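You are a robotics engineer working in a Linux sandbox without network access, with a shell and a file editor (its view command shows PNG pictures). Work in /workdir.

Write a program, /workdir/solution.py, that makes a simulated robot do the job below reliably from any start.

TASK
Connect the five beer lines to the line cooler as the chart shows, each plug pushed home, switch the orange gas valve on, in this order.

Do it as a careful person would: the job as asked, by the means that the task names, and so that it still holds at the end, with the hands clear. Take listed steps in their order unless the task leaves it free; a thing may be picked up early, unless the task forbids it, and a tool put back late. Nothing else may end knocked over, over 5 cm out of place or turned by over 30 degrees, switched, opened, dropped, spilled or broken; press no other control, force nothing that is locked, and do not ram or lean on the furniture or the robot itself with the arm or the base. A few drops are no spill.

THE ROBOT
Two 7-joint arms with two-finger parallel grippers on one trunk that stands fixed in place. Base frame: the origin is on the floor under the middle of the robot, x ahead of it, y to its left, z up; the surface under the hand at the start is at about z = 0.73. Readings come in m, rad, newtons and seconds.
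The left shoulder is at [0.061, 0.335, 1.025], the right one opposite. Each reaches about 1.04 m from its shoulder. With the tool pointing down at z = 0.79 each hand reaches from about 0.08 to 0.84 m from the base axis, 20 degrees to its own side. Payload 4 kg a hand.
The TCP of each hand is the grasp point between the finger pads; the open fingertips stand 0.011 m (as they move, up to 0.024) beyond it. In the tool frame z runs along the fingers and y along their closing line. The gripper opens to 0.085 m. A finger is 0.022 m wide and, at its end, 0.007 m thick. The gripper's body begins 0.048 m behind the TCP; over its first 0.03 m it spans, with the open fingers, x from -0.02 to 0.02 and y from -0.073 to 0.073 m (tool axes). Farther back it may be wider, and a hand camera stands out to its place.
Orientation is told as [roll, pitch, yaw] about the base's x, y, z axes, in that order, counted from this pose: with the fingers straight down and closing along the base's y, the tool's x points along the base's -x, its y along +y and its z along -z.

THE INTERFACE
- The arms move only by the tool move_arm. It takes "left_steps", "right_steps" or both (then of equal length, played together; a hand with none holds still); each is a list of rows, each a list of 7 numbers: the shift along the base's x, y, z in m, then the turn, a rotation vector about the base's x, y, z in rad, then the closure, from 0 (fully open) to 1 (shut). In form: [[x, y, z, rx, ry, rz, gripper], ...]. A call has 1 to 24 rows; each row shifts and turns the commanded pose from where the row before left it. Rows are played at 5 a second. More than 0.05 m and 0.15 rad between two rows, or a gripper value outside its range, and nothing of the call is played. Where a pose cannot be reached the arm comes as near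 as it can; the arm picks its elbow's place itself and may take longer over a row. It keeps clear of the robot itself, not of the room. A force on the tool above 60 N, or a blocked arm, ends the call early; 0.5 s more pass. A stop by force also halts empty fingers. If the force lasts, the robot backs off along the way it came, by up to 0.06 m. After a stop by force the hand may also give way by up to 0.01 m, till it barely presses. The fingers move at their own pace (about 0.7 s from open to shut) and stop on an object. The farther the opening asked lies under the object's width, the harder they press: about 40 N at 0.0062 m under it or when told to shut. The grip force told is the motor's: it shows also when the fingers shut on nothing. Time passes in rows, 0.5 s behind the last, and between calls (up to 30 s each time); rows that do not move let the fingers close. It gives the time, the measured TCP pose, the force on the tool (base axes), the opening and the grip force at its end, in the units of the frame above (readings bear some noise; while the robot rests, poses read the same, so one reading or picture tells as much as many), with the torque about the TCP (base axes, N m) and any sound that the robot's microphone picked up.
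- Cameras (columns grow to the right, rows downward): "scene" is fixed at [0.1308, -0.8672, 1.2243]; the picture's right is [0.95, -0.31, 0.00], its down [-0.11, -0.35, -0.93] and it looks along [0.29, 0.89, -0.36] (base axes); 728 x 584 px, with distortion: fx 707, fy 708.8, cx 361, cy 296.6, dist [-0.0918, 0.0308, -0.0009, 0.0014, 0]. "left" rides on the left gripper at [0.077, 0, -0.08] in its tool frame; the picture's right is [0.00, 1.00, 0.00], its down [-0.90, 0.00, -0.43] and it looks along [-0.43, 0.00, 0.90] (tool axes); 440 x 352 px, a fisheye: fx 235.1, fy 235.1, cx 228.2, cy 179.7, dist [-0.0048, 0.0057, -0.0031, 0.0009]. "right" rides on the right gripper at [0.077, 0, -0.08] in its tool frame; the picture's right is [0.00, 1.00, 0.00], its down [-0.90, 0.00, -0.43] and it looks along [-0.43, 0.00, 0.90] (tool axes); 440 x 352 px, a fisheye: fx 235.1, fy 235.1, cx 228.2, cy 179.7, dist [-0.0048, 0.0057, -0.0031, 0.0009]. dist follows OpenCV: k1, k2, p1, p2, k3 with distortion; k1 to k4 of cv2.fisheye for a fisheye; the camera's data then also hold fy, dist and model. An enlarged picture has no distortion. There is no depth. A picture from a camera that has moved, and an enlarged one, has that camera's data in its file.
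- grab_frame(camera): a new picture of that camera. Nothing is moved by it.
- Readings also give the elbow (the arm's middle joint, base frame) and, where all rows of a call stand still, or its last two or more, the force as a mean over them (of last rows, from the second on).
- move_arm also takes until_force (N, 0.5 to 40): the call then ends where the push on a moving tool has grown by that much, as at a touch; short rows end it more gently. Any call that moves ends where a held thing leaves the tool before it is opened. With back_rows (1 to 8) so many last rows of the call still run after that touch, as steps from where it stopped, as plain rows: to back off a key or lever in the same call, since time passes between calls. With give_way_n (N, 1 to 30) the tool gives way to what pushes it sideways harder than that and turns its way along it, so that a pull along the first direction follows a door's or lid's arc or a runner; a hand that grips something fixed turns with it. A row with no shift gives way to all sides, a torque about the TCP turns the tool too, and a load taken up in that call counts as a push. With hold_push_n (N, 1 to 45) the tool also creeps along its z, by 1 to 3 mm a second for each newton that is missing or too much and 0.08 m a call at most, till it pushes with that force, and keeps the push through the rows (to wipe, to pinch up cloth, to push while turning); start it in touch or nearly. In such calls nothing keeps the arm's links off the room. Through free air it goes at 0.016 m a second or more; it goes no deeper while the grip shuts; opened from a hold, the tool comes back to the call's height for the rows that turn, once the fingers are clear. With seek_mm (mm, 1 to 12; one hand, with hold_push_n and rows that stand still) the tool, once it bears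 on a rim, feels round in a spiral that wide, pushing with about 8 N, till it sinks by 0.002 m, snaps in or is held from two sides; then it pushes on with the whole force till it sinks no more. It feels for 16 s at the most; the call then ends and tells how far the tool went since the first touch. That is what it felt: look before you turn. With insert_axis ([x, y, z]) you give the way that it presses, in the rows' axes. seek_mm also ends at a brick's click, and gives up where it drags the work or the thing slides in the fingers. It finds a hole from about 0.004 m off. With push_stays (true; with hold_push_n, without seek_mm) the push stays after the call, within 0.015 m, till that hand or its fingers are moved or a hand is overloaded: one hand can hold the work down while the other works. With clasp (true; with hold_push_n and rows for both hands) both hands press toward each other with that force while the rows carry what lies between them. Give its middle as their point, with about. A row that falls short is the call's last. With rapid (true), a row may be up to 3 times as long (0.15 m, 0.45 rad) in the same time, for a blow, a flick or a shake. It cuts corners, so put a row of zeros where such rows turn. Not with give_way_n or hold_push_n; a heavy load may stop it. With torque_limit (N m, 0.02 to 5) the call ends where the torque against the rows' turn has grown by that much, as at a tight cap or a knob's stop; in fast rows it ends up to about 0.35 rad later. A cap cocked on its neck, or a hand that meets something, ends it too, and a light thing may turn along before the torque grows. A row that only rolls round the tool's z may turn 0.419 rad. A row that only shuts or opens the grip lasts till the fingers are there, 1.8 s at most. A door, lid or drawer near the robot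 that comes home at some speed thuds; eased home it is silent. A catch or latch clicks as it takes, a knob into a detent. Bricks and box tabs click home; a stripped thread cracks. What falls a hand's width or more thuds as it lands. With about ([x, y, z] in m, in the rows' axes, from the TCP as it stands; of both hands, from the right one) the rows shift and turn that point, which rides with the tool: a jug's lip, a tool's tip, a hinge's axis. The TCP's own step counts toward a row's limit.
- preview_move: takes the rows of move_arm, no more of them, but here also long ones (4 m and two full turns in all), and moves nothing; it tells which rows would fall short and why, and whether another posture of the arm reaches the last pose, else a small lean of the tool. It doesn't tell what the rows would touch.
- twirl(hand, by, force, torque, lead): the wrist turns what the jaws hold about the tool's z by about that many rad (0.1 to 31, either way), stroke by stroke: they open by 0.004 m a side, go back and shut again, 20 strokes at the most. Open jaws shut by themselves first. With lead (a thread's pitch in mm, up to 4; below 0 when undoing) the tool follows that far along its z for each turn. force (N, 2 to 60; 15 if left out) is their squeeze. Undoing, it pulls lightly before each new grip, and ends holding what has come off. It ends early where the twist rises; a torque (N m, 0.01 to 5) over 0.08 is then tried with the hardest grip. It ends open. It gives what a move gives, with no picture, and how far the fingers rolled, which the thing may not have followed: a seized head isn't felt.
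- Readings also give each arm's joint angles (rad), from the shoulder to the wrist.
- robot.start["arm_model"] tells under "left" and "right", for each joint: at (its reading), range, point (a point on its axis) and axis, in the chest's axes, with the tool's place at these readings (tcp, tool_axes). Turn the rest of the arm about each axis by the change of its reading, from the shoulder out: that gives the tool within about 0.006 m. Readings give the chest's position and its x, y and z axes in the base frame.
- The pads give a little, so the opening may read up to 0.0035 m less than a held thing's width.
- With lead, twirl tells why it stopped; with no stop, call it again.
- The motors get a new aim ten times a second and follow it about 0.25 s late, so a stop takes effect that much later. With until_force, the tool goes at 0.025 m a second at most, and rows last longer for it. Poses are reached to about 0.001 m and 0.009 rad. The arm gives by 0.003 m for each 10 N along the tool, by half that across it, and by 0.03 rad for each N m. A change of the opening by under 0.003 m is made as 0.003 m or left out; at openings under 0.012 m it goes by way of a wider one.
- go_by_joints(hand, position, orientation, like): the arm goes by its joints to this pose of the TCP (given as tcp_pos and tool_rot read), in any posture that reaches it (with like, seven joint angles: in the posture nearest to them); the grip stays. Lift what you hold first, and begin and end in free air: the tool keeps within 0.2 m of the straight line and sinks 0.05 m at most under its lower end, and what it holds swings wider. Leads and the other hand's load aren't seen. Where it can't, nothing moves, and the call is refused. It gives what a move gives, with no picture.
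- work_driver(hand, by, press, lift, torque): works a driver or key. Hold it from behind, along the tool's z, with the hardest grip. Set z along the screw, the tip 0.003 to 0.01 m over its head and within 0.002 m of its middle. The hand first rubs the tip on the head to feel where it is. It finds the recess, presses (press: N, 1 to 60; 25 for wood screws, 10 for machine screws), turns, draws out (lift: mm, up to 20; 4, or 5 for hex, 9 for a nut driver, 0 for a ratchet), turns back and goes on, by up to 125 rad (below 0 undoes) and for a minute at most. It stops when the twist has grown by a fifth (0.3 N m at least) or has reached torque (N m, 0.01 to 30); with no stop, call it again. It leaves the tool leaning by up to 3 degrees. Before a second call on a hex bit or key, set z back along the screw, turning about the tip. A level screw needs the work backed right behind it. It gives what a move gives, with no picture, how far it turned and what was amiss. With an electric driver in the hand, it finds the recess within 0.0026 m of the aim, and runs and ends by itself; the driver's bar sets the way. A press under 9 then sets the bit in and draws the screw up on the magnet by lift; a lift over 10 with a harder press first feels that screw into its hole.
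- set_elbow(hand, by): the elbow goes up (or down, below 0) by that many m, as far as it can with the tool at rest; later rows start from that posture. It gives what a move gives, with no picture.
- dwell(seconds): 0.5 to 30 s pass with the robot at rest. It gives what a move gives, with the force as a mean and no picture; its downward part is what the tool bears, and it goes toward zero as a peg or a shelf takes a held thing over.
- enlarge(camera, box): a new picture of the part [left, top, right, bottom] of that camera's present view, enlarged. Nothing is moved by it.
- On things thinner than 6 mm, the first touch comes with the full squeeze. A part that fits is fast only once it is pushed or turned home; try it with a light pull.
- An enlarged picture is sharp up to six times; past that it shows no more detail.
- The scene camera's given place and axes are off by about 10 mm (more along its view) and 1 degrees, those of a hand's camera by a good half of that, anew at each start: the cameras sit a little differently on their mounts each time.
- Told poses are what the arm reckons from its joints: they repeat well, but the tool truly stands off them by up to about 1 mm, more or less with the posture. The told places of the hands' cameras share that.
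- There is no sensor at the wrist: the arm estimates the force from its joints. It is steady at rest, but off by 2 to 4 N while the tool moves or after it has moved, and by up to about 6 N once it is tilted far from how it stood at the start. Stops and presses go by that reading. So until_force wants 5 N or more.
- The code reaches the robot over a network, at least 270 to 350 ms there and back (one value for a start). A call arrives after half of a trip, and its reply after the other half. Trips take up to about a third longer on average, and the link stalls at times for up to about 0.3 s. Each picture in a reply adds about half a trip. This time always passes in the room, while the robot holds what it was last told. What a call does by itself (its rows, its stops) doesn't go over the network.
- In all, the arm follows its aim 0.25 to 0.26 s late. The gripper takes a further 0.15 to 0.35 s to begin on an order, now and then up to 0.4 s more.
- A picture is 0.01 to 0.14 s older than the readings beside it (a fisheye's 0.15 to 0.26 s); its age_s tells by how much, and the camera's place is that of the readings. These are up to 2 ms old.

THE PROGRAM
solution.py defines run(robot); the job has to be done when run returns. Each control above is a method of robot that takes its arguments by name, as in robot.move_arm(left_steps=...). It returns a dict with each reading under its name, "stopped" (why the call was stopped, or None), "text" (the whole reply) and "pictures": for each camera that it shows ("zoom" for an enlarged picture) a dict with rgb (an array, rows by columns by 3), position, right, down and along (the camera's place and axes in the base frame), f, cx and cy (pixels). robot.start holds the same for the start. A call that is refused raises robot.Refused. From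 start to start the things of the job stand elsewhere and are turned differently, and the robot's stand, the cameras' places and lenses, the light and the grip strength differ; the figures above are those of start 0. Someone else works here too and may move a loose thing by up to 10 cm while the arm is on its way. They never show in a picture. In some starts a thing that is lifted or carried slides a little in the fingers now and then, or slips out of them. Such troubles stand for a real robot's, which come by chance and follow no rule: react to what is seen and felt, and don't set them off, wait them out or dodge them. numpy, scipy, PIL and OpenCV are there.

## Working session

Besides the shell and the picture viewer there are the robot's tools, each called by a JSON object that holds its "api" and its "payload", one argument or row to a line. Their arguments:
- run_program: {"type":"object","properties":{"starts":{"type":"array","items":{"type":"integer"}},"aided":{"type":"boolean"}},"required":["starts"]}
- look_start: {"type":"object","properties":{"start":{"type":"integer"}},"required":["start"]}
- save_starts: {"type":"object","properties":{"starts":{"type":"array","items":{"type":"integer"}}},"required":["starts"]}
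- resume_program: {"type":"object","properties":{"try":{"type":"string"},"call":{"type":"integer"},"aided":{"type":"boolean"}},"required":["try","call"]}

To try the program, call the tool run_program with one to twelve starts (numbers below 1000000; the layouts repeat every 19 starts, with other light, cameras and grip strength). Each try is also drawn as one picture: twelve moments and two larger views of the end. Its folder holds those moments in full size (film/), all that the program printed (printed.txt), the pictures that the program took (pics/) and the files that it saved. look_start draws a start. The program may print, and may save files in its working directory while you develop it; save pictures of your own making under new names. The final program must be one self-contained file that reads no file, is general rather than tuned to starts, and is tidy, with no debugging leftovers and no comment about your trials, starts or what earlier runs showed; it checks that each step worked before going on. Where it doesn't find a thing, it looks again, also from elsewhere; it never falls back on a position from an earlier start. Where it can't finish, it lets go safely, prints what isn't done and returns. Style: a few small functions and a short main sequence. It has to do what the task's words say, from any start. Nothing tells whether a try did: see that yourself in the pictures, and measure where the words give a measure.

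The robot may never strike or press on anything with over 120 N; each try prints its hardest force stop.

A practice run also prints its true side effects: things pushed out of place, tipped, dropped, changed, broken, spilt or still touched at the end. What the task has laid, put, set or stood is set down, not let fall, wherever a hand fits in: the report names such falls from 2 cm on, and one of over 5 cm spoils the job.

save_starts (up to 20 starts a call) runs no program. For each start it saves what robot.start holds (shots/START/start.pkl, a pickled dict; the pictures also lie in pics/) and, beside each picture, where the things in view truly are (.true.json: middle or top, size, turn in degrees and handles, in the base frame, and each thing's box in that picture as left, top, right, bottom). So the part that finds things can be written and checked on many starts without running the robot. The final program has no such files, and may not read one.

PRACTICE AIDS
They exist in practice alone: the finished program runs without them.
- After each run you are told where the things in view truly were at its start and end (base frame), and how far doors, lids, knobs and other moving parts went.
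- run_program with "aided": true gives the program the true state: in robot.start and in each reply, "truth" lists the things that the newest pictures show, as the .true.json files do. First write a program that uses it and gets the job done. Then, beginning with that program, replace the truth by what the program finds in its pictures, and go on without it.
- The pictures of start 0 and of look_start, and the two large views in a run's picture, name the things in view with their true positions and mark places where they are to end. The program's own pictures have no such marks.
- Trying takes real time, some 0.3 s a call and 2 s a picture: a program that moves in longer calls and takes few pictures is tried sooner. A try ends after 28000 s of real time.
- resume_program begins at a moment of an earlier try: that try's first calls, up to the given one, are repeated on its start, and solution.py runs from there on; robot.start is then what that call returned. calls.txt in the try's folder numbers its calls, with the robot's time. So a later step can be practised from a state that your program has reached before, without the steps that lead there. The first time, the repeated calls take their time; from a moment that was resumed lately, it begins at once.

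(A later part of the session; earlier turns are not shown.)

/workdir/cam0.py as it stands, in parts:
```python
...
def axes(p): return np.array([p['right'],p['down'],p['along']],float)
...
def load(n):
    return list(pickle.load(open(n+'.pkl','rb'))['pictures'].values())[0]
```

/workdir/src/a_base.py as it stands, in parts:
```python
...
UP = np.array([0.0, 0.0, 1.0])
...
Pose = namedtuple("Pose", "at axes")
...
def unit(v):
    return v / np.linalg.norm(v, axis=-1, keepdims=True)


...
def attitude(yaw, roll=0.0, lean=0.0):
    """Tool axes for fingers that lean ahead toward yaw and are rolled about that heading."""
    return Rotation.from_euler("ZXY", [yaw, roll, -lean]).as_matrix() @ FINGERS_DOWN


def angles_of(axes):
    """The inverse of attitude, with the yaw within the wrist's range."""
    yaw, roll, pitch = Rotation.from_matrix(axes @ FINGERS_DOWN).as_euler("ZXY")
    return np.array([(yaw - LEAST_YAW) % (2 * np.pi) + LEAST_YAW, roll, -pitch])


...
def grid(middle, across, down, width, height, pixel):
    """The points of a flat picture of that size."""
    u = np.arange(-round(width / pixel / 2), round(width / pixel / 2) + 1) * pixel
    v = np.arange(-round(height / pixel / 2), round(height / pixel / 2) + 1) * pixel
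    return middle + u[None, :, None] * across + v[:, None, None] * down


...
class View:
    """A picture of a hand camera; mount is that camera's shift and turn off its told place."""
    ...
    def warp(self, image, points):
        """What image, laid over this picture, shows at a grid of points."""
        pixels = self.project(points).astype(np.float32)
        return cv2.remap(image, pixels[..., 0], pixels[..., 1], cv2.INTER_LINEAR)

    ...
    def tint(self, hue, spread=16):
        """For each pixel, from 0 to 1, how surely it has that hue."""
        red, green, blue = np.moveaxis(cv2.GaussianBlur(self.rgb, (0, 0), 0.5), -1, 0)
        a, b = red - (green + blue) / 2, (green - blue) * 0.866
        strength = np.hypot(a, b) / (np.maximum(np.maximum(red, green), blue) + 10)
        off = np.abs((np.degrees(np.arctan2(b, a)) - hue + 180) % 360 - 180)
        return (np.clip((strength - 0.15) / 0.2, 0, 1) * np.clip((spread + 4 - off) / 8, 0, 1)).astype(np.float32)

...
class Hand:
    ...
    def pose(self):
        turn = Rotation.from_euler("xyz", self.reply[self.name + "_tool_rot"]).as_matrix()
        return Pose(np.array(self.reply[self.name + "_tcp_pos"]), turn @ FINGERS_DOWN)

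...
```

```bash
cd /workdir; head -c 1500 runs/007_start2/calls.txt; mkdir -p tools; cat > tools/kin.py <<'E'
import pickle, numpy as np, sys
sys.path.insert(0,'/workdir/src')
from a_base import *
np.set_printoptions(precision=3,suppress=True,linewidth=200)
S=pickle.load(open('/workdir/shots/0/start.pkl','rb'))
def fk(h,q,S=S):
    m=S['arm_model'][h]; R=np.eye(3); t=np.zeros(3); pts=[];axs=[]
    for a,p,ax,qq in zip(m['at'],m['point'],m['axis'],q):
        p=np.array(p);ax=np.array(ax)
        pts.append(R@p+t); axs.append(R@ax)
        r=Rotation.from_rotvec(ax*(qq-a)).as_matrix()
        t=t+R@(p-r@p); R=R@r
    c=np.array(S['chest position'])
    return Pose(R@m['tcp']+t+c, R@np.array(m['tool_axes']).T), np.array(pts)+c, np.array(axs)
def ik(h,pose,q0,w=0.02,swivel=None):
    lim=np.array(S['arm_model'][h]['range'])
    def r(q):
        p,pts,_=fk(h,q)
        return np.r_[(p.at-pose.at)*10, Rotation.from_matrix(p.axes@pose.axes.T).as_rotvec()*3, w*(q-q0)]
    s=optimize.least_squares(r,np.clip(q0,lim[:,0]+1e-3,lim[:,1]-1e-3),bounds=(lim[:,0],lim[:,1]))
    return s.x, np.linalg.norm(s.fun[:6])
E
python3 - <<'E'
import sys; sys.path.insert(0,'/workdir/tools')
from kin import *
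for h in ('left','right'):
    m=S['arm_model'][h]
    for q in ([0,0.7,0,1.7,0,0.74,0],[0.3,0.7,0,1.7,0,0.74,0],[0,0.7,0.3,1.7,0,0.74,0],[0,0.7,0,1.7,0,0.74,0.3],[0,0,0,1.57,0,1.57,0]):
        p,pts,ax=fk(h,q); print(h,q,p.at,angles_of(p.axes),pts[3])
for k in range(19):
    s=pickle.load(open(f'/workdir/shots/{k}/start.pkl','rb')); print(k,s['left_joint angles'],s['right_joint angles'],s['left_tcp_pos'],s['right_tcp_pos'],s['chest position'])
E
```

```text
1 3.6 s move_arm
2 6.0 s move_arm
3 6.4 s enlarge
4 10.7 s move_arm
5 15.1 s move_arm
6 15.4 s enlarge
7 17.4 s move_arm
8 18.9 s move_arm
9 19.2 s grab_frame
10 21.3 s move_arm
11 22.7 s move_arm
12 23.0 s grab_frame
13 25.3 s move_arm
14 26.7 s move_arm
15 27.1 s grab_frame
16 29.9 s move_arm
17 31.3 s move_arm
18 31.6 s grab_frame
19 34.9 s move_arm
20 36.4 s move_arm
21 36.7 s grab_frame
22 38.5 s move_arm
23 40.0 s move_arm
24 40.3 s grab_frame
25 42.6 s move_arm
26 44.0 s move_arm
27 44.4 s grab_frame
28 47.8 s move_arm
29 49.3 s move_arm
30 49.6 s grab_frame
31 55.1 s move_arm
32 59.3 s move_arm
33 60.8 s move_arm
34 61.1 s grab_frame
35 64.0 s move_arm
36 65.4 s move_arm
37 65.8 s grab_frame
38 68.9 s move_arm
39 70.4 s move_arm
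40 70.7 s grab_frame
41 73.2 s move_arm
42 74.7 s move_arm
43 75.0 s grab_frame
44 76.3 s move_arm
45 77.7 s move_arm
46 78.1 s grab_frame
47 79.3 s move_arm
48 80.7 s move_arm
49 81.1 s grab_frame
50 82.3 s move_arm
51 83.8 s move_arm
52 84.1 s grab_frame
53 85.3 s move_arm
54 86.8 s move_arm
55 87.1 s grab_frame
56 88.3 s move_arm
57 89.8 s move_arm
58 90.1 s grab_frame
59 91.3 s move_arm
60 92.8 s move_arm
61 93.1 s grab_frame
62 98.2 s move_arm
63 100.8 s move_arm
64 101.2 s grab_frame
65 101.7 s enlarge
66 105.3 s move_arm
67 105.6 s grab_frame
68 106.1 s enlarge
69 109.1 s move_arm
70 113.3 s move_arm
71 113.6 s grab_frame
72 114.1 s enlarge
73 117.1 s move_arm
74 117.5 s grab_frame
left [0, 0.7, 0, 1.7, 0, 0.74, 0] [0.544 0.329 0.805] [ 3.141  0.    -0.001] [0.331 0.335 1.346]
left [0.3, 0.7, 0, 1.7, 0, 0.74, 0] [0.522 0.186 0.805] [ 2.841  0.    -0.001] [0.321 0.255 1.346]
left [0, 0.7, 0.3, 1.7, 0, 0.74, 0] [0.529 0.48  0.817] [ 3.374 -0.192 -0.024] [0.333 0.336 1.345]
left [0, 0.7, 0, 1.7, 0, 0.74, 0.3] [0.544 0.329 0.805] [ 2.841 -0.    -0.001] [0.331 0.335 1.346]
left [0, 0, 0, 1.57, 0, 1.57, 0] [0.375 0.329 1.136] [ 3.141 -0.    -0.001] [0.06  0.335 1.445]
right [0, 0.7, 0, 1.7, 0, 0.74, 0] [ 0.544 -0.328  0.805] [ 3.141  0.    -0.002] [ 0.331 -0.335  1.347]
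right [0.3, 0.7, 0, 1.7, 0, 0.74, 0] [ 0.522 -0.185  0.805] [ 3.441  0.    -0.002] [ 0.32  -0.255  1.347]
right [0, 0.7, 0.3, 1.7, 0, 0.74, 0] [ 0.529 -0.48   0.817] [ 2.909  0.192 -0.024] [ 0.332 -0.336  1.345]
right [0, 0.7, 0, 1.7, 0, 0.74, 0.3] [ 0.544 -0.328  0.805] [ 3.441  0.001 -0.002] [ 0.331 -0.335  1.347]
right [0, 0, 0, 1.57, 0, 1.57, 0] [ 0.375 -0.328  1.136] [ 3.141  0.    -0.002] [ 0.06  -0.335  1.445]
0 [0.099, 0.223, -0.4, 1.344, 0.087, 1.592, 2.655] [-0.843, 0.41, -1.611, 1.475, 0.412, 1.672, 2.416] [0.4251, 0.1737, 1.1334] [0.3884, -0.2464, 1.1387] [0.0, 0.0001, 1.0247]
1 [0.019, 0.4, -0.721, 1.436, 0.262, 1.403, 2.4] [-0.642, 0.571, -1.309, 1.518, 0.552, 1.475, 2.463] [0.4438, 0.1192, 1.0536] [0.4719, -0.2697, 1.0462] [0.0002, 0.0002, 1.0249]
2 [-0.429, 0.429, -1.262, 1.438, 0.407, 1.566, 2.337] [-0.168, 0.23, -0.709, 1.356, 0.148, 1.609, 2.621] [0.4235, 0.179, 1.1011] [0.4187, -0.1898, 1.1388] [0.0001, 0.0001, 1.0249]
3 [2.4, -0.867, 1.435, 1.485, 0.871, 1.728, 2.292] [-0.457, 0.318, -1.094, 1.539, 0.283, 1.456, 2.492] [0.5021, 0.3, 1.0466] [0.4146, -0.1993, 1.083] [-0.0001, -0.0, 1.0248]
4 [0.23, 0.367, -0.417, 1.436, 0.148, 1.37, 2.489] [-0.707, 0.321, -1.332, 1.567, 0.312, 1.497, 2.506] [0.4462, 0.1098, 1.0471] [0.3988, -0.2285, 1.096] [0.0001, -0.0, 1.0248]
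5 [-0.309, 0.492, -0.92, 1.375, 0.389, 1.459, 2.546] [0.11, 0.337, -0.546, 1.37, 0.173, 1.482, 2.494] [0.499, 0.216, 1.0566] [0.4417, -0.1268, 1.0866] [-0.0001, 0.0001, 1.0248]
6 [0.065, 0.129, -0.293, 1.415, 0.038, 1.602, 2.787] [-0.164, 0.52, -0.81, 1.323, 0.372, 1.449, 2.52] [0.4054, 0.217, 1.1428] [0.5121, -0.1835, 1.0476] [0.0, -0.0001, 1.0247]
7 [-0.199, 0.264, -0.752, 1.541, 0.182, 1.407, 2.576] [-0.202, 0.304, -0.806, 1.553, 0.222, 1.379, 2.52] [0.4205, 0.1864, 1.0726] [0.4248, -0.1758, 1.0597] [0.0001, 0.0, 1.0248]
8 [-0.944, 0.541, -1.555, 1.522, 0.539, 1.604, 2.553] [0.211, 0.349, -0.461, 1.262, 0.152, 1.564, 2.492] [0.4327, 0.3281, 1.0937] [0.4461, -0.1113, 1.1105] [0.0001, 0.0002, 1.0249]
9 [0.251, 0.328, -0.386, 1.211, 0.122, 1.625, 2.534] [-0.644, 0.609, -1.417, 1.436, 0.6, 1.593, 2.416] [0.4439, 0.1179, 1.1316] [0.4735, -0.267, 1.075] [0.0002, -0.0001, 1.025]
10 [0.122, 0.323, -0.511, 1.386, 0.157, 1.473, 2.515] [-0.494, 0.529, -1.175, 1.386, 0.485, 1.538, 2.498] [0.4403, 0.1315, 1.0858] [0.4866, -0.2426, 1.0745] [0.0002, 0.0, 1.0247]
11 [-0.232, 0.307, -0.538, 1.445, 0.157, 1.433, 2.836] [0.239, 0.36, -0.414, 1.375, 0.143, 1.436, 2.492] [0.4745, 0.2647, 1.0752] [0.4472, -0.1077, 1.0689] [0.0001, 0.0001, 1.0248]
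12 [2.161, -0.606, 1.18, 1.621, 0.565, 1.745, 2.197] [0.44, 0.408, -0.237, 1.236, 0.094, 1.508, 2.477] [0.3752, 0.2663, 1.1226] [0.4552, -0.0656, 1.0827] [0.0, -0.0001, 1.0247]
13 [-0.037, 0.262, -0.602, 1.412, 0.148, 1.513, 2.583] [-0.248, 0.319, -0.92, 1.426, 0.253, 1.518, 2.484] [0.4279, 0.1687, 1.1056] [0.4261, -0.1711, 1.1016] [0.0001, 0.0001, 1.0249]
14 [0.216, 0.363, -0.449, 1.379, 0.155, 1.435, 2.48] [-0.714, 0.387, -1.471, 1.457, 0.387, 1.639, 2.421] [0.447, 0.1083, 1.0678] [0.3998, -0.2265, 1.1309] [-0.0001, -0.0, 1.025]
15 [0.037, 0.113, -0.288, 1.52, 0.03, 1.513, 2.812] [-0.33, 0.304, -0.981, 1.408, 0.251, 1.56, 2.508] [0.4004, 0.2269, 1.1157] [0.4212, -0.1852, 1.1167] [0.0001, -0.0001, 1.0249]
16 [-0.157, 0.284, -0.759, 1.443, 0.192, 1.494, 2.545] [-0.271, 0.298, -0.913, 1.412, 0.236, 1.545, 2.515] [0.426, 0.1735, 1.0966] [0.4233, -0.1798, 1.112] [0.0001, -0.0001, 1.0247]
17 [-0.747, 0.618, -1.518, 1.463, 0.62, 1.628, 2.421] [0.302, 0.401, -0.379, 1.396, 0.147, 1.37, 2.463] [0.4598, 0.2895, 1.0836] [0.4518, -0.0865, 1.042] [-0.0001, 0.0, 1.0248]
18 [0.405, 0.398, -0.271, 1.26, 0.103, 1.497, 2.478] [-0.723, 0.583, -1.431, 1.484, 0.578, 1.564, 2.457] [0.4535, 0.0733, 1.0812] [0.4634, -0.2843, 1.0722] [0.0, -0.0003, 1.0248]
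```

View /workdir/runs/007_start2/film/00_0s.png

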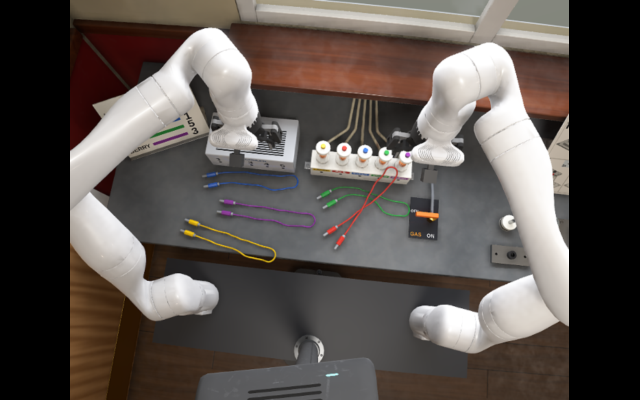

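```bash
cd /workdir; ls shots/0 shots/0/pics; python3 - <<'E'
import json,glob
t=json.load(open(glob.glob('/workdir/shots/0/pics/*scene*.true.json')[0]))
print(json.dumps(t)[:3500])
E
cat mont.py
```

```text
shots/0:
pics
start.pkl

shots/0/pics:
000_left.json
000_left.png
000_left.true.json
000_right.json
000_right.png
000_right.true.json
000_scene.json
000_scene.png
000_scene.true.json
{"time_s": 0.0, "things": [{"name": "yellow line", "centre": [0.392, 0.254, 0.733], "corners": [[0.361, 0.377, 0.737], [0.382, 0.135, 0.732], [0.414, 0.138, 0.732], [0.392, 0.391, 0.737]], "top_z": 0.737, "box": [281, 284, 346, 344]}, {"name": "yellow plug", "centre": [0.349, 0.398, 0.737], "size": [0.015, 0.015, 0.052], "yaw": -154.0, "tilt": 90, "foot_top_z": [0.73, 0.745], "box": [264, 281, 284, 292]}, {"name": "yellow plug", "centre": [0.382, 0.412, 0.737], "size": [0.015, 0.015, 0.052], "yaw": 28.0, "tilt": 90, "foot_top_z": [0.73, 0.745], "box": [280, 277, 298, 288]}, {"name": "red line", "centre": [0.312, -0.253, 0.728], "corners": [[0.238, -0.347, 0.704], [0.255, -0.362, 0.714], [0.397, -0.151, 0.737], [0.367, -0.131, 0.737]], "top_z": 0.737, "box": [307, 425, 398, 596]}, {"name": "red plug", "centre": [0.38, -0.111, 0.737], "size": [0.015, 0.015, 0.052], "yaw": -34.0, "tilt": 90, "foot_top_z": [0.727, 0.747], "box": [364, 404, 381, 430]}, {"name": "red plug", "centre": [0.41, -0.131, 0.737], "size": [0.015, 0.015, 0.052], "yaw": -33.0, "tilt": 90, "foot_top_z": [0.727, 0.747], "box": [392, 409, 408, 434]}, {"name": "blue line", "centre": [0.494, 0.179, 0.734], "corners": [[0.455, 0.067, 0.733], [0.485, 0.058, 0.732], [0.539, 0.307, 0.737], [0.504, 0.309, 0.737]], "top_z": 0.737, "box": [363, 291, 407, 358]}, {"name": "blue plug", "centre": [0.509, 0.333, 0.737], "size": [0.015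, 0.015, 0.052], "yaw": 166.0, "tilt": 90, "foot_top_z": [0.729, 0.746], "box": [359, 282, 368, 296]}, {"name": "blue plug", "centre": [0.543, 0.33, 0.737], "size": [0.015, 0.015, 0.052], "yaw": 163.0, "tilt": 90, "foot_top_z": [0.73, 0.745], "box": [376, 281, 386, 294]}, {"name": "green line", "centre": [0.463, -0.182, 0.733], "corners": [[0.428, -0.298, 0.732], [0.455, -0.304, 0.732], [0.507, -0.055, 0.737], [0.466, -0.048, 0.738]], "top_z": 0.738, "box": [415, 382, 500, 503]}, {"name": "green plug", "centre": [0.469, -0.024, 0.739], "size": [0.015, 0.015, 0.052], "yaw": 115.0, "tilt": 92, "foot_top_z": [0.73, 0.747], "box": [406, 365, 421, 388]}, {"name": "green plug", "centre": [0.511, -0.031, 0.737], "size": [0.015, 0.015, 0.052], "yaw": -4.0, "tilt": 90, "foot_top_z": [0.73, 0.745], "box": [436, 365, 450, 386]}, {"name": "purple line", "centre": [0.474, 0.11, 0.735], "corners": [[0.433, 0.242, 0.737], [0.478, -0.011, 0.733], [0.506, -0.006, 0.733], [0.465, 0.239, 0.739]], "top_z": 0.739, "box": [337, 308, 433, 376]}, {"name": "purple plug", "centre": [0.427, 0.265, 0.737], "size": [0.015, 0.015, 0.052], "yaw": -166.0, "tilt": 90, "foot_top_z": [0.729, 0.746], "box": [322, 300, 341, 314]}, {"name": "purple plug", "centre": [0.46, 0.262, 0.738], "size": [0.015, 0.015, 0.052], "yaw": -59.0, "tilt": 87, "foot_top_z": [0.729, 0.747], "box": [341, 299, 358, 312]}, {"name": "orange gas valve", "centre": [0.472, -0.361, 0.784], "handles": [[0.472, -0.347, 0.784]], "moves": "turns", "axis": [0.0, 0.0, 1.0], "pivot": [0.472, -0.385, 0.776], "now": 0.0, "shut_open": [0.0, 90.0], "box": [518, 461, 565, 513]}]}
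import pickle,cv2,numpy as np,sys
def im(n,S):
    if n.endswith('.png'): a=cv2.imread(n)
    else:
        p=list(pickle.load(open(n+'.pkl','rb'))['pictures'].values())[0]
        a=p['rgb'][::-1,::-1,::-1] if n.split('/')[-1][0]!='s' else p['rgb'][...,::-1]
    k=S/max(a.shape[:2]); a=cv2.resize(np.ascontiguousarray(a),None,fx=k,fy=k,interpolation=cv2.INTER_AREA)
    o=np.zeros((S,S,3),np.uint8); o[:a.shape[0],:a.shape[1]]=a[:S,:S]; cv2.putText(o,n.split('/')[-1],(3,S-5),0,0.45,(255,255,255),1); return o
S=int(sys.argv[1]); C=int(sys.argv[2]); ims=[im(n,S) for n in sys.argv[3:]]
while len(ims)%C: ims.append(np.zeros_like(ims[0]))
cv2.imwrite('/workdir/v/a.png',np.vstack([np.hstack(ims[i:i+C]) for i in range(0,len(ims),C)]))
```

```bash
cd /workdir; cat >> tools/kin.py <<'E'
def swivel(h,q):
    p,pts,_=fk(h,q); s,e,w=pts[1],pts[3],pts[5]; a=unit(w-s)
    up=unit(UP-a*a[2]); out=np.cross(up,a)*(1 if h=='left' else -1); v=e-s
    return np.arctan2(v@out,v@up)
def iks(h,pose,psi,q0=None):
    if q0 is None: q0=np.array([-0.4,1.0,-0.9,1.9,0.9,1.0,1.9 if angles_of(pose.axes)[0]<1 else 0.3])
    def r(q):
        p,pts,_=fk(h,q)
        return np.r_[(p.at-pose.at)*10, Rotation.from_matrix(p.axes@pose.axes.T).as_rotvec()*3, swivel(h,q)-psi]
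    s=optimize.least_squares(r,q0)
    lim=np.array(S['arm_model'][h]['range'])
    return s.x, np.linalg.norm(s.fun[:6]), np.minimum(s.x-lim[:,0],lim[:,1]-s.x).min()
E
python3 - <<'E'
import sys; sys.path.insert(0,'/workdir/tools')
from kin import *
P=lambda x,y,z,*a: Pose(np.array([x,y,z]),attitude(*a))
poses=dict(ready=P(.36,.16,.98,0,0,.42), ready2=P(.38,.16,.92,0,0,0),
 port1near=P(.477-.065,.39,.788,0,0,.35), port1near2=P(.477-.065,.29,.788,0,0,.35),port1far=P(.577-.025,.39,.788,0,0,.35),
 berry=P(.577-.025,-.32,.788,0,-.4,.35),berry0=P(.477-.025,-.32,.788,0,-.0,.35), berry1=P(.577-.025,-.27,.788,0,-.3,.35),
 g1=P(.35,.4,.757,2.0,0,.35),g2=P(.35,.4,.757,1.0,0,.35),g3=P(.55,.45,.757,1.0,0,.35),g4=P(.38,-.13,.757,1.0,0,.35),g5=P(.5,-.1,.757,2.1,0,.35),
 top=P(.36,.39,.948,0,0,-.3), top2=P(.36,.39,.948,1.57,0,-.3), flip=P(.22,.4,.757,4.7,0,.4))
for n,p in poses.items():
    for psi in (0.4,0.7,1.0):
        q,e,m=iks('left',p,psi); print(n,psi,q,round(e,3),'margin',round(m,2),'elbow',fk('left',q)[1][3])
E
```

```text
ready 0.4 [-0.656  0.305 -1.673  2.194  0.862  0.923  1.632] 0.0 margin 0.34 elbow [0.148 0.413 1.428]
ready 0.7 [-0.541  0.52  -1.777  2.194  1.028  1.156  1.419] 0.0 margin 0.34 elbow [0.228 0.446 1.393]
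ready 1.0 [-0.422  0.727 -1.888  2.195  1.13   1.412  1.26 ] 0.0 margin 0.34 elbow [0.305 0.456 1.343]
ready2 0.4 [-0.194  0.441 -0.919  1.947  0.427  0.961  2.211] 0.0 margin 0.58 elbow [0.23  0.372 1.407]
ready2 0.7 [-0.363  0.633 -1.281  1.942  0.688  1.104  1.934] 0.0 margin 0.59 elbow [0.285 0.426 1.367]
ready2 1.0 [-0.401  0.84  -1.527  1.941  0.884  1.295  1.717] 0.0 margin 0.59 elbow [0.34  0.461 1.31 ]
port1near 0.4 [-0.733  0.636 -0.667  2.463  2.166  0.36   1.233] 0.0 margin 0.07 elbow [0.239 0.5   1.366]
port1near 0.7 [-0.946  0.814 -1.022  2.456  1.915  0.631  1.506] 0.0 margin 0.07 elbow [0.23  0.58  1.317]
port1near 1.0 [-1.047  1.025 -1.282  2.454  1.824  0.92   1.619] 0.0 margin 0.08 elbow [0.23  0.644 1.248]
port1near2 0.4 [-0.333  0.634 -0.668  2.475  2.036  0.487  0.971] 0.0 margin 0.06 elbow [0.29  0.417 1.366]
port1near2 0.7 [-0.546  0.813 -1.024  2.469  1.876  0.767  1.152] 0.0 margin 0.06 elbow [0.314 0.494 1.318]
port1near2 1.0 [-0.646  1.023 -1.283  2.466  1.807  1.058  1.241] 0.0 margin 0.06 elbow [0.338 0.552 1.249]
port1far 0.4 [-0.563  0.742 -0.587  2.027  1.295  0.337  2.098] 0.0 margin 0.5 elbow [0.295 0.486 1.337]
port1far 0.7 [-0.765  0.898 -0.938  2.02   1.499  0.616  1.983] 0.0 margin 0.51 elbow [0.29  0.562 1.291]
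port1far 1.0 [-0.876  1.09  -1.212  2.017  1.611  0.9    1.969] 0.0 margin 0.51 elbow [0.29  0.621 1.225]
berry 0.4 [ 0.798  1.179 -0.41   0.899  0.694  0.647  1.741] 0.0 margin 0.86 elbow [0.335 0.056 1.188]
berry 0.7 [ 0.703  1.247 -0.725  0.892  1.071  0.762  1.593] 0.0 margin 0.86 elbow [0.368 0.079 1.163]
berry 1.0 [ 0.635  1.337 -1.027  0.887  1.384  0.901  1.522] 0.0 margin 0.85 elbow [0.394 0.095 1.127]
berry0 0.4 [ 1.079  1.304 -0.374  0.496  0.715  1.279  1.8  ] 0.0 margin 0.46 elbow [ 0.256 -0.024  1.138]
berry0 0.7 [ 1.027  1.343 -0.685  0.489  1.022  1.343  1.742] 0.0 margin 0.45 elbow [ 0.277 -0.016  1.124]
berry0 1.0 [ 0.99   1.395 -0.993  0.483  1.325  1.42   1.707] 0.0 margin 0.45 elbow [ 0.294 -0.011  1.104]
berry1 0.4 [ 0.756  1.124 -0.423  1.005  0.749  0.703  1.727] 0.0 margin 0.97 elbow [0.339 0.075 1.209]
berry1 0.7 [ 0.649  1.199 -0.742  0.998  1.107  0.835  1.583] 0.0 margin 0.96 elbow [0.375 0.1   1.181]
berry1 1.0 [ 0.574  1.3   -1.044  0.993  1.404  0.991  1.515] 0.0 margin 0.9 elbow [0.404 0.118 1.142]
g1 0.4 [-0.331  0.771 -0.567  2.219  1.067  0.797  0.027] 0.0 margin 0.31 elbow [0.333 0.431 1.329]
g1 0.7 [-0.54   0.93  -0.908  2.212  1.219  1.065 -0.13 ] 0.0 margin 0.32 elbow [0.343 0.509 1.28 ]
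g1 1.0 [-0.661  1.126 -1.174  2.208  1.313  1.345 -0.231] 0.0 margin 0.32 elbow [0.352 0.569 1.211]
g2 0.4 [-0.337  0.741 -0.576  2.542  1.87   0.721  0.173] 0.0 margin -0.01 elbow [0.324 0.429 1.337]
g2 0.7 [-0.55   0.904 -0.919  2.535  1.776  1.01   0.263] 0.0 margin -0.0 elbow [0.335 0.508 1.289]
g2 1.0 [-0.668  1.104 -1.183  2.532  1.721  1.304  0.31 ] 0.0 margin -0.0 elbow [0.347 0.569 1.219]
g3 0.4 [-0.421  0.85  -0.524  1.892  1.3    0.686  1.1  ] 0.0 margin 0.64 elbow [0.344 0.464 1.305]
g3 0.7 [-0.612  0.989 -0.861  1.885  1.477  0.954  1.029] 0.0 margin 0.65 elbow [0.341 0.537 1.26 ]
g3 1.0 [-0.729  1.166 -1.139  1.881  1.612  1.227  1.016] 0.0 margin 0.65 elbow [0.341 0.593 1.196]
g4 0.4 [ 0.921  1.083 -0.435  1.189  0.713  1.242  0.614] 0.0 margin 0.8 elbow [0.289 0.039 1.224]
g4 0.7 [ 0.795  1.171 -0.756  1.182  0.981  1.384  0.481] 0.0 margin 0.66 elbow [0.335 0.06  1.192]
g4 1.0 [ 0.707  1.289 -1.052  1.177  1.225  1.554  0.392] 0.0 margin 0.49 elbow [0.372 0.075 1.147]
g5 0.4 [ 0.749  1.376 -0.36   0.421  0.411  1.717  0.143] 0.0 margin 0.33 elbow [0.366 0.053 1.108]
g5 0.7 [ 0.706  1.41  -0.668  0.414  0.697  1.754  0.081] 0.0 margin 0.29 elbow [0.38  0.066 1.096]
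g5 1.0 [ 0.674  1.455 -0.976  0.409  0.987  1.806  0.03 ] 0.0 margin 0.24 elbow [0.391 0.076 1.079]
top 0.4 [-0.758  0.469 -0.849  1.822  0.33   1.326  2.92 ] 0.0 margin 0.13 elbow [0.19  0.463 1.402]
top 0.7 [-0.935  0.649 -1.224  1.817  0.52   1.432  2.671] 0.0 margin 0.38 elbow [0.2   0.537 1.364]
top 1.0 [-0.986  0.846 -1.488  1.815  0.676  1.577  2.446] 0.0 margin 0.46 elbow [0.222 0.596 1.308]
top2 0.4 [-1.275  0.39  -1.049  1.997  0.054  1.02   1.79 ] 0.0 margin 0.53 elbow [0.097 0.481 1.416]
top2 0.7 [-1.412  0.594 -1.383  1.994  0.324  1.066  1.468] 0.0 margin 0.54 elbow [0.086 0.559 1.377]
top2 1.0 [-1.422  0.805 -1.606  1.993  0.555  1.179  1.181] 0.0 margin 0.54 elbow [0.092 0.627 1.321]
flip 0.4 [-1.283  0.761 -0.564  2.493  0.372  0.292 -1.137] 0.0 margin 0.04 elbow [0.136 0.608 1.332]
flip 0.7 [-1.496  0.922 -0.904  2.486  0.952  0.482 -1.778] 0.0 margin 0.05 elbow [0.077 0.662 1.283]
flip 1.0 [-1.618  1.121 -1.167  2.482  1.157  0.739 -2.049] 0.0 margin 0.05 elbow [0.033 0.706 1.213]
```

```bash
cd /workdir; cat > tools/off.py <<'E'
import pickle, numpy as np, sys, glob, os, cv2
np.set_printoptions(precision=4,suppress=True,linewidth=200)
def load_src(parts='a_base b_cell c_plugs d_moves'):
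    g={}
    for p in parts.split():
        f=f'/workdir/src/{p}.py'
        if os.path.exists(f): exec(compile(open(f).read(),f,'exec'),g)
    return g
G=load_src(); globals().update({k:v for k,v in G.items() if not k.startswith('__')})
def view(path):
    d=pickle.load(open(glob.glob(path+'*')[0] if not path.endswith('.pkl') else path,'rb'))
    v=View(d['picture'],d['tool'],d['mount']); v.d=d; v.name=os.path.basename(path); return v
def sheet(ims,cols,S=440,out='/workdir/v/a.png',names=None):
    o=[]
    for i,a in enumerate(ims):
        a=np.clip(a,0,255).astype(np.uint8)
        if a.ndim==2: a=np.dstack([a]*3)
        k=S/max(a.shape[:2]); a=cv2.resize(np.ascontiguousarray(a),None,fx=k,fy=k,interpolation=cv2.INTER_AREA if k<1 else cv2.INTER_LINEAR)
        b=np.zeros((S,S,3),np.uint8); b[:min(S,a.shape[0]),:min(S,a.shape[1])]=a[:S,:S]
        if names: cv2.putText(b,str(names[i]),(3,S-5),0,0.45,(255,255,255),1)
        o.append(b)
    while len(o)%cols: o.append(np.zeros_like(o[0]))
    cv2.imwrite(out,np.vstack([np.hstack(o[i:i+cols]) for i in range(0,len(o),cols)])[...,::-1])
E
cat > tools/show.py <<'E'
import sys; sys.path.insert(0,'/workdir/tools')
from off import *
S,C,d=int(sys.argv[1]),int(sys.argv[2]),sys.argv[3]
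fs=[glob.glob(f'/workdir/runs/{d}/v{int(n):03d}_*')[0] for n in sys.argv[4:]]
sheet([view(f).rgb[::-1,::-1] for f in fs],C,S,names=[os.path.basename(f)[:-4] for f in fs])
E
python3 - <<'E'
import sys; sys.path.insert(0,'/workdir/tools')
from off import *
vs=[view(f'/workdir/runs/007_start{s}/v0{n}') for s in (2,8) for n in (23,24,26)]
sheet([v.rgb[::-1,::-1] for v in vs],3,500)
E
```

```text
(no output)
```

View /workdir/v/a.png

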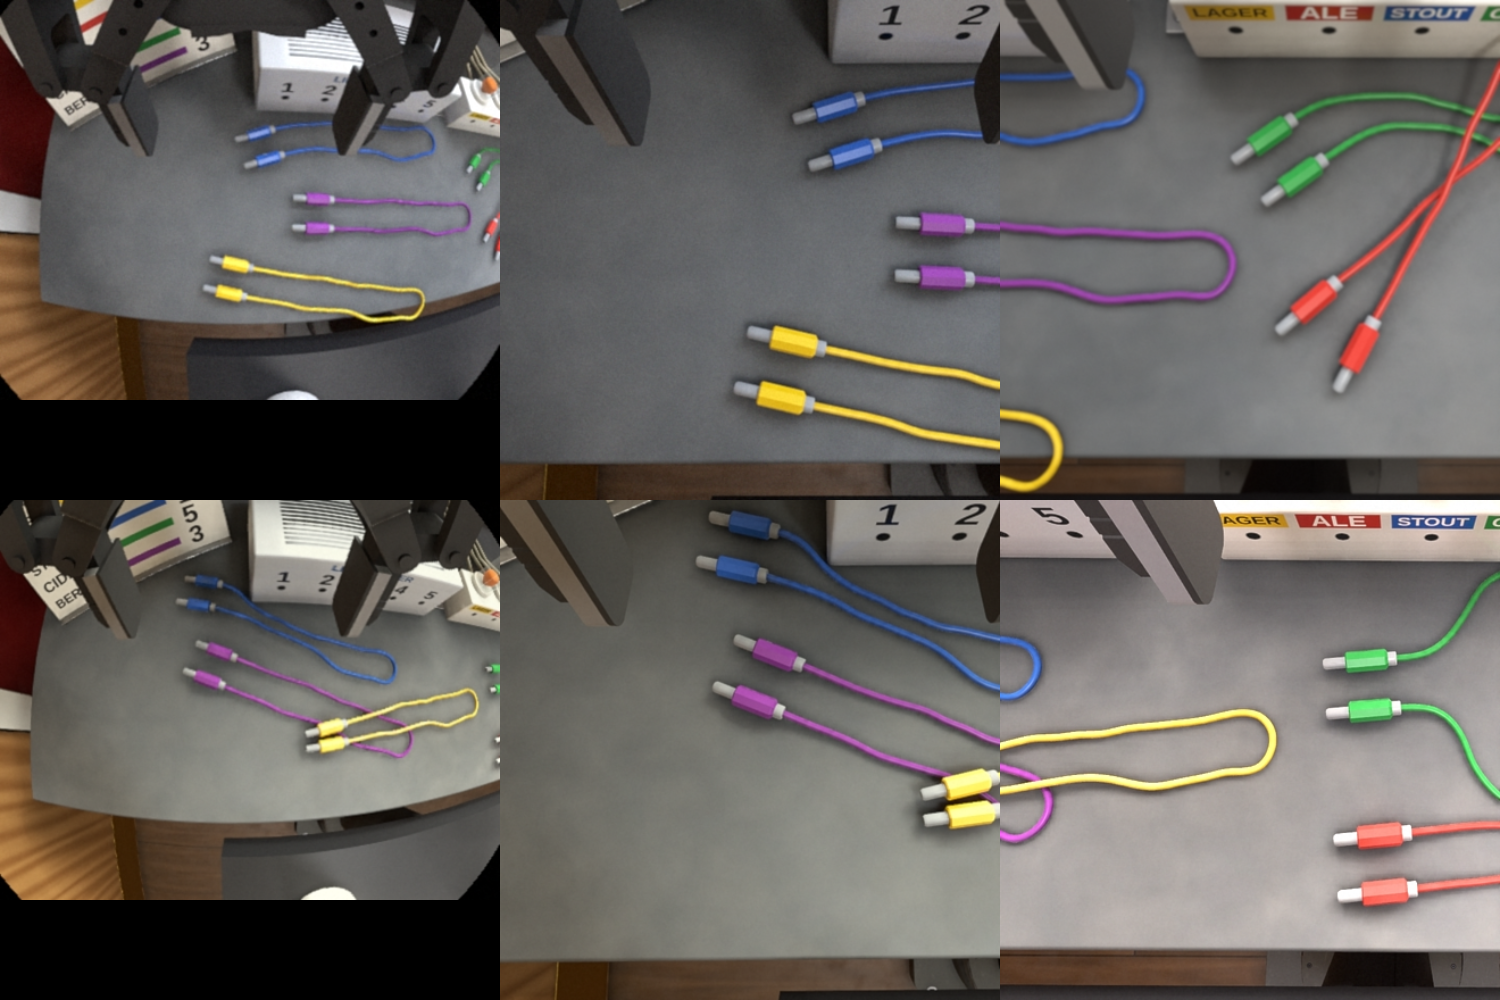

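```bash
cd /workdir; python3 - <<'E'
import sys; sys.path.insert(0,'/workdir/tools')
from off import *
ims=[]
for s in (2,8):
    v=view(f'/workdir/runs/007_start{s}/v027')
    t=[x for x in v.d['truth'] if 'valve' in x['name']][0]; print(t)
    p=np.array(t['pivot']); p[2]=0.79
    ims+= [v.rgb[::-1,::-1], v.warp(v.rgb,grid(p,-np.eye(3)[1],-np.eye(3)[0],.24,.24,.0005)), 255*v.warp(v.tint(27,14),grid(p,-np.eye(3)[1],-np.eye(3)[0],.24,.24,.0005))]
sheet(ims,3,480)
E
```

```text
{'name': 'orange gas valve', 'centre': [0.372, -0.311, 0.784], 'handles': [[0.372, -0.297, 0.784]], 'moves': 'turns', 'axis': [0.0, 0.0, 1.0], 'pivot': [0.372, -0.335, 0.776], 'now': 0.0, 'shut_open': [0.0, 90.0]}
{'name': 'orange gas valve', 'centre': [0.372, -0.261, 0.784], 'handles': [[0.372, -0.247, 0.784]], 'moves': 'turns', 'axis': [0.0, 0.0, 1.0], 'pivot': [0.372, -0.285, 0.776], 'now': 0.0, 'shut_open': [0.0, 90.0]}
```

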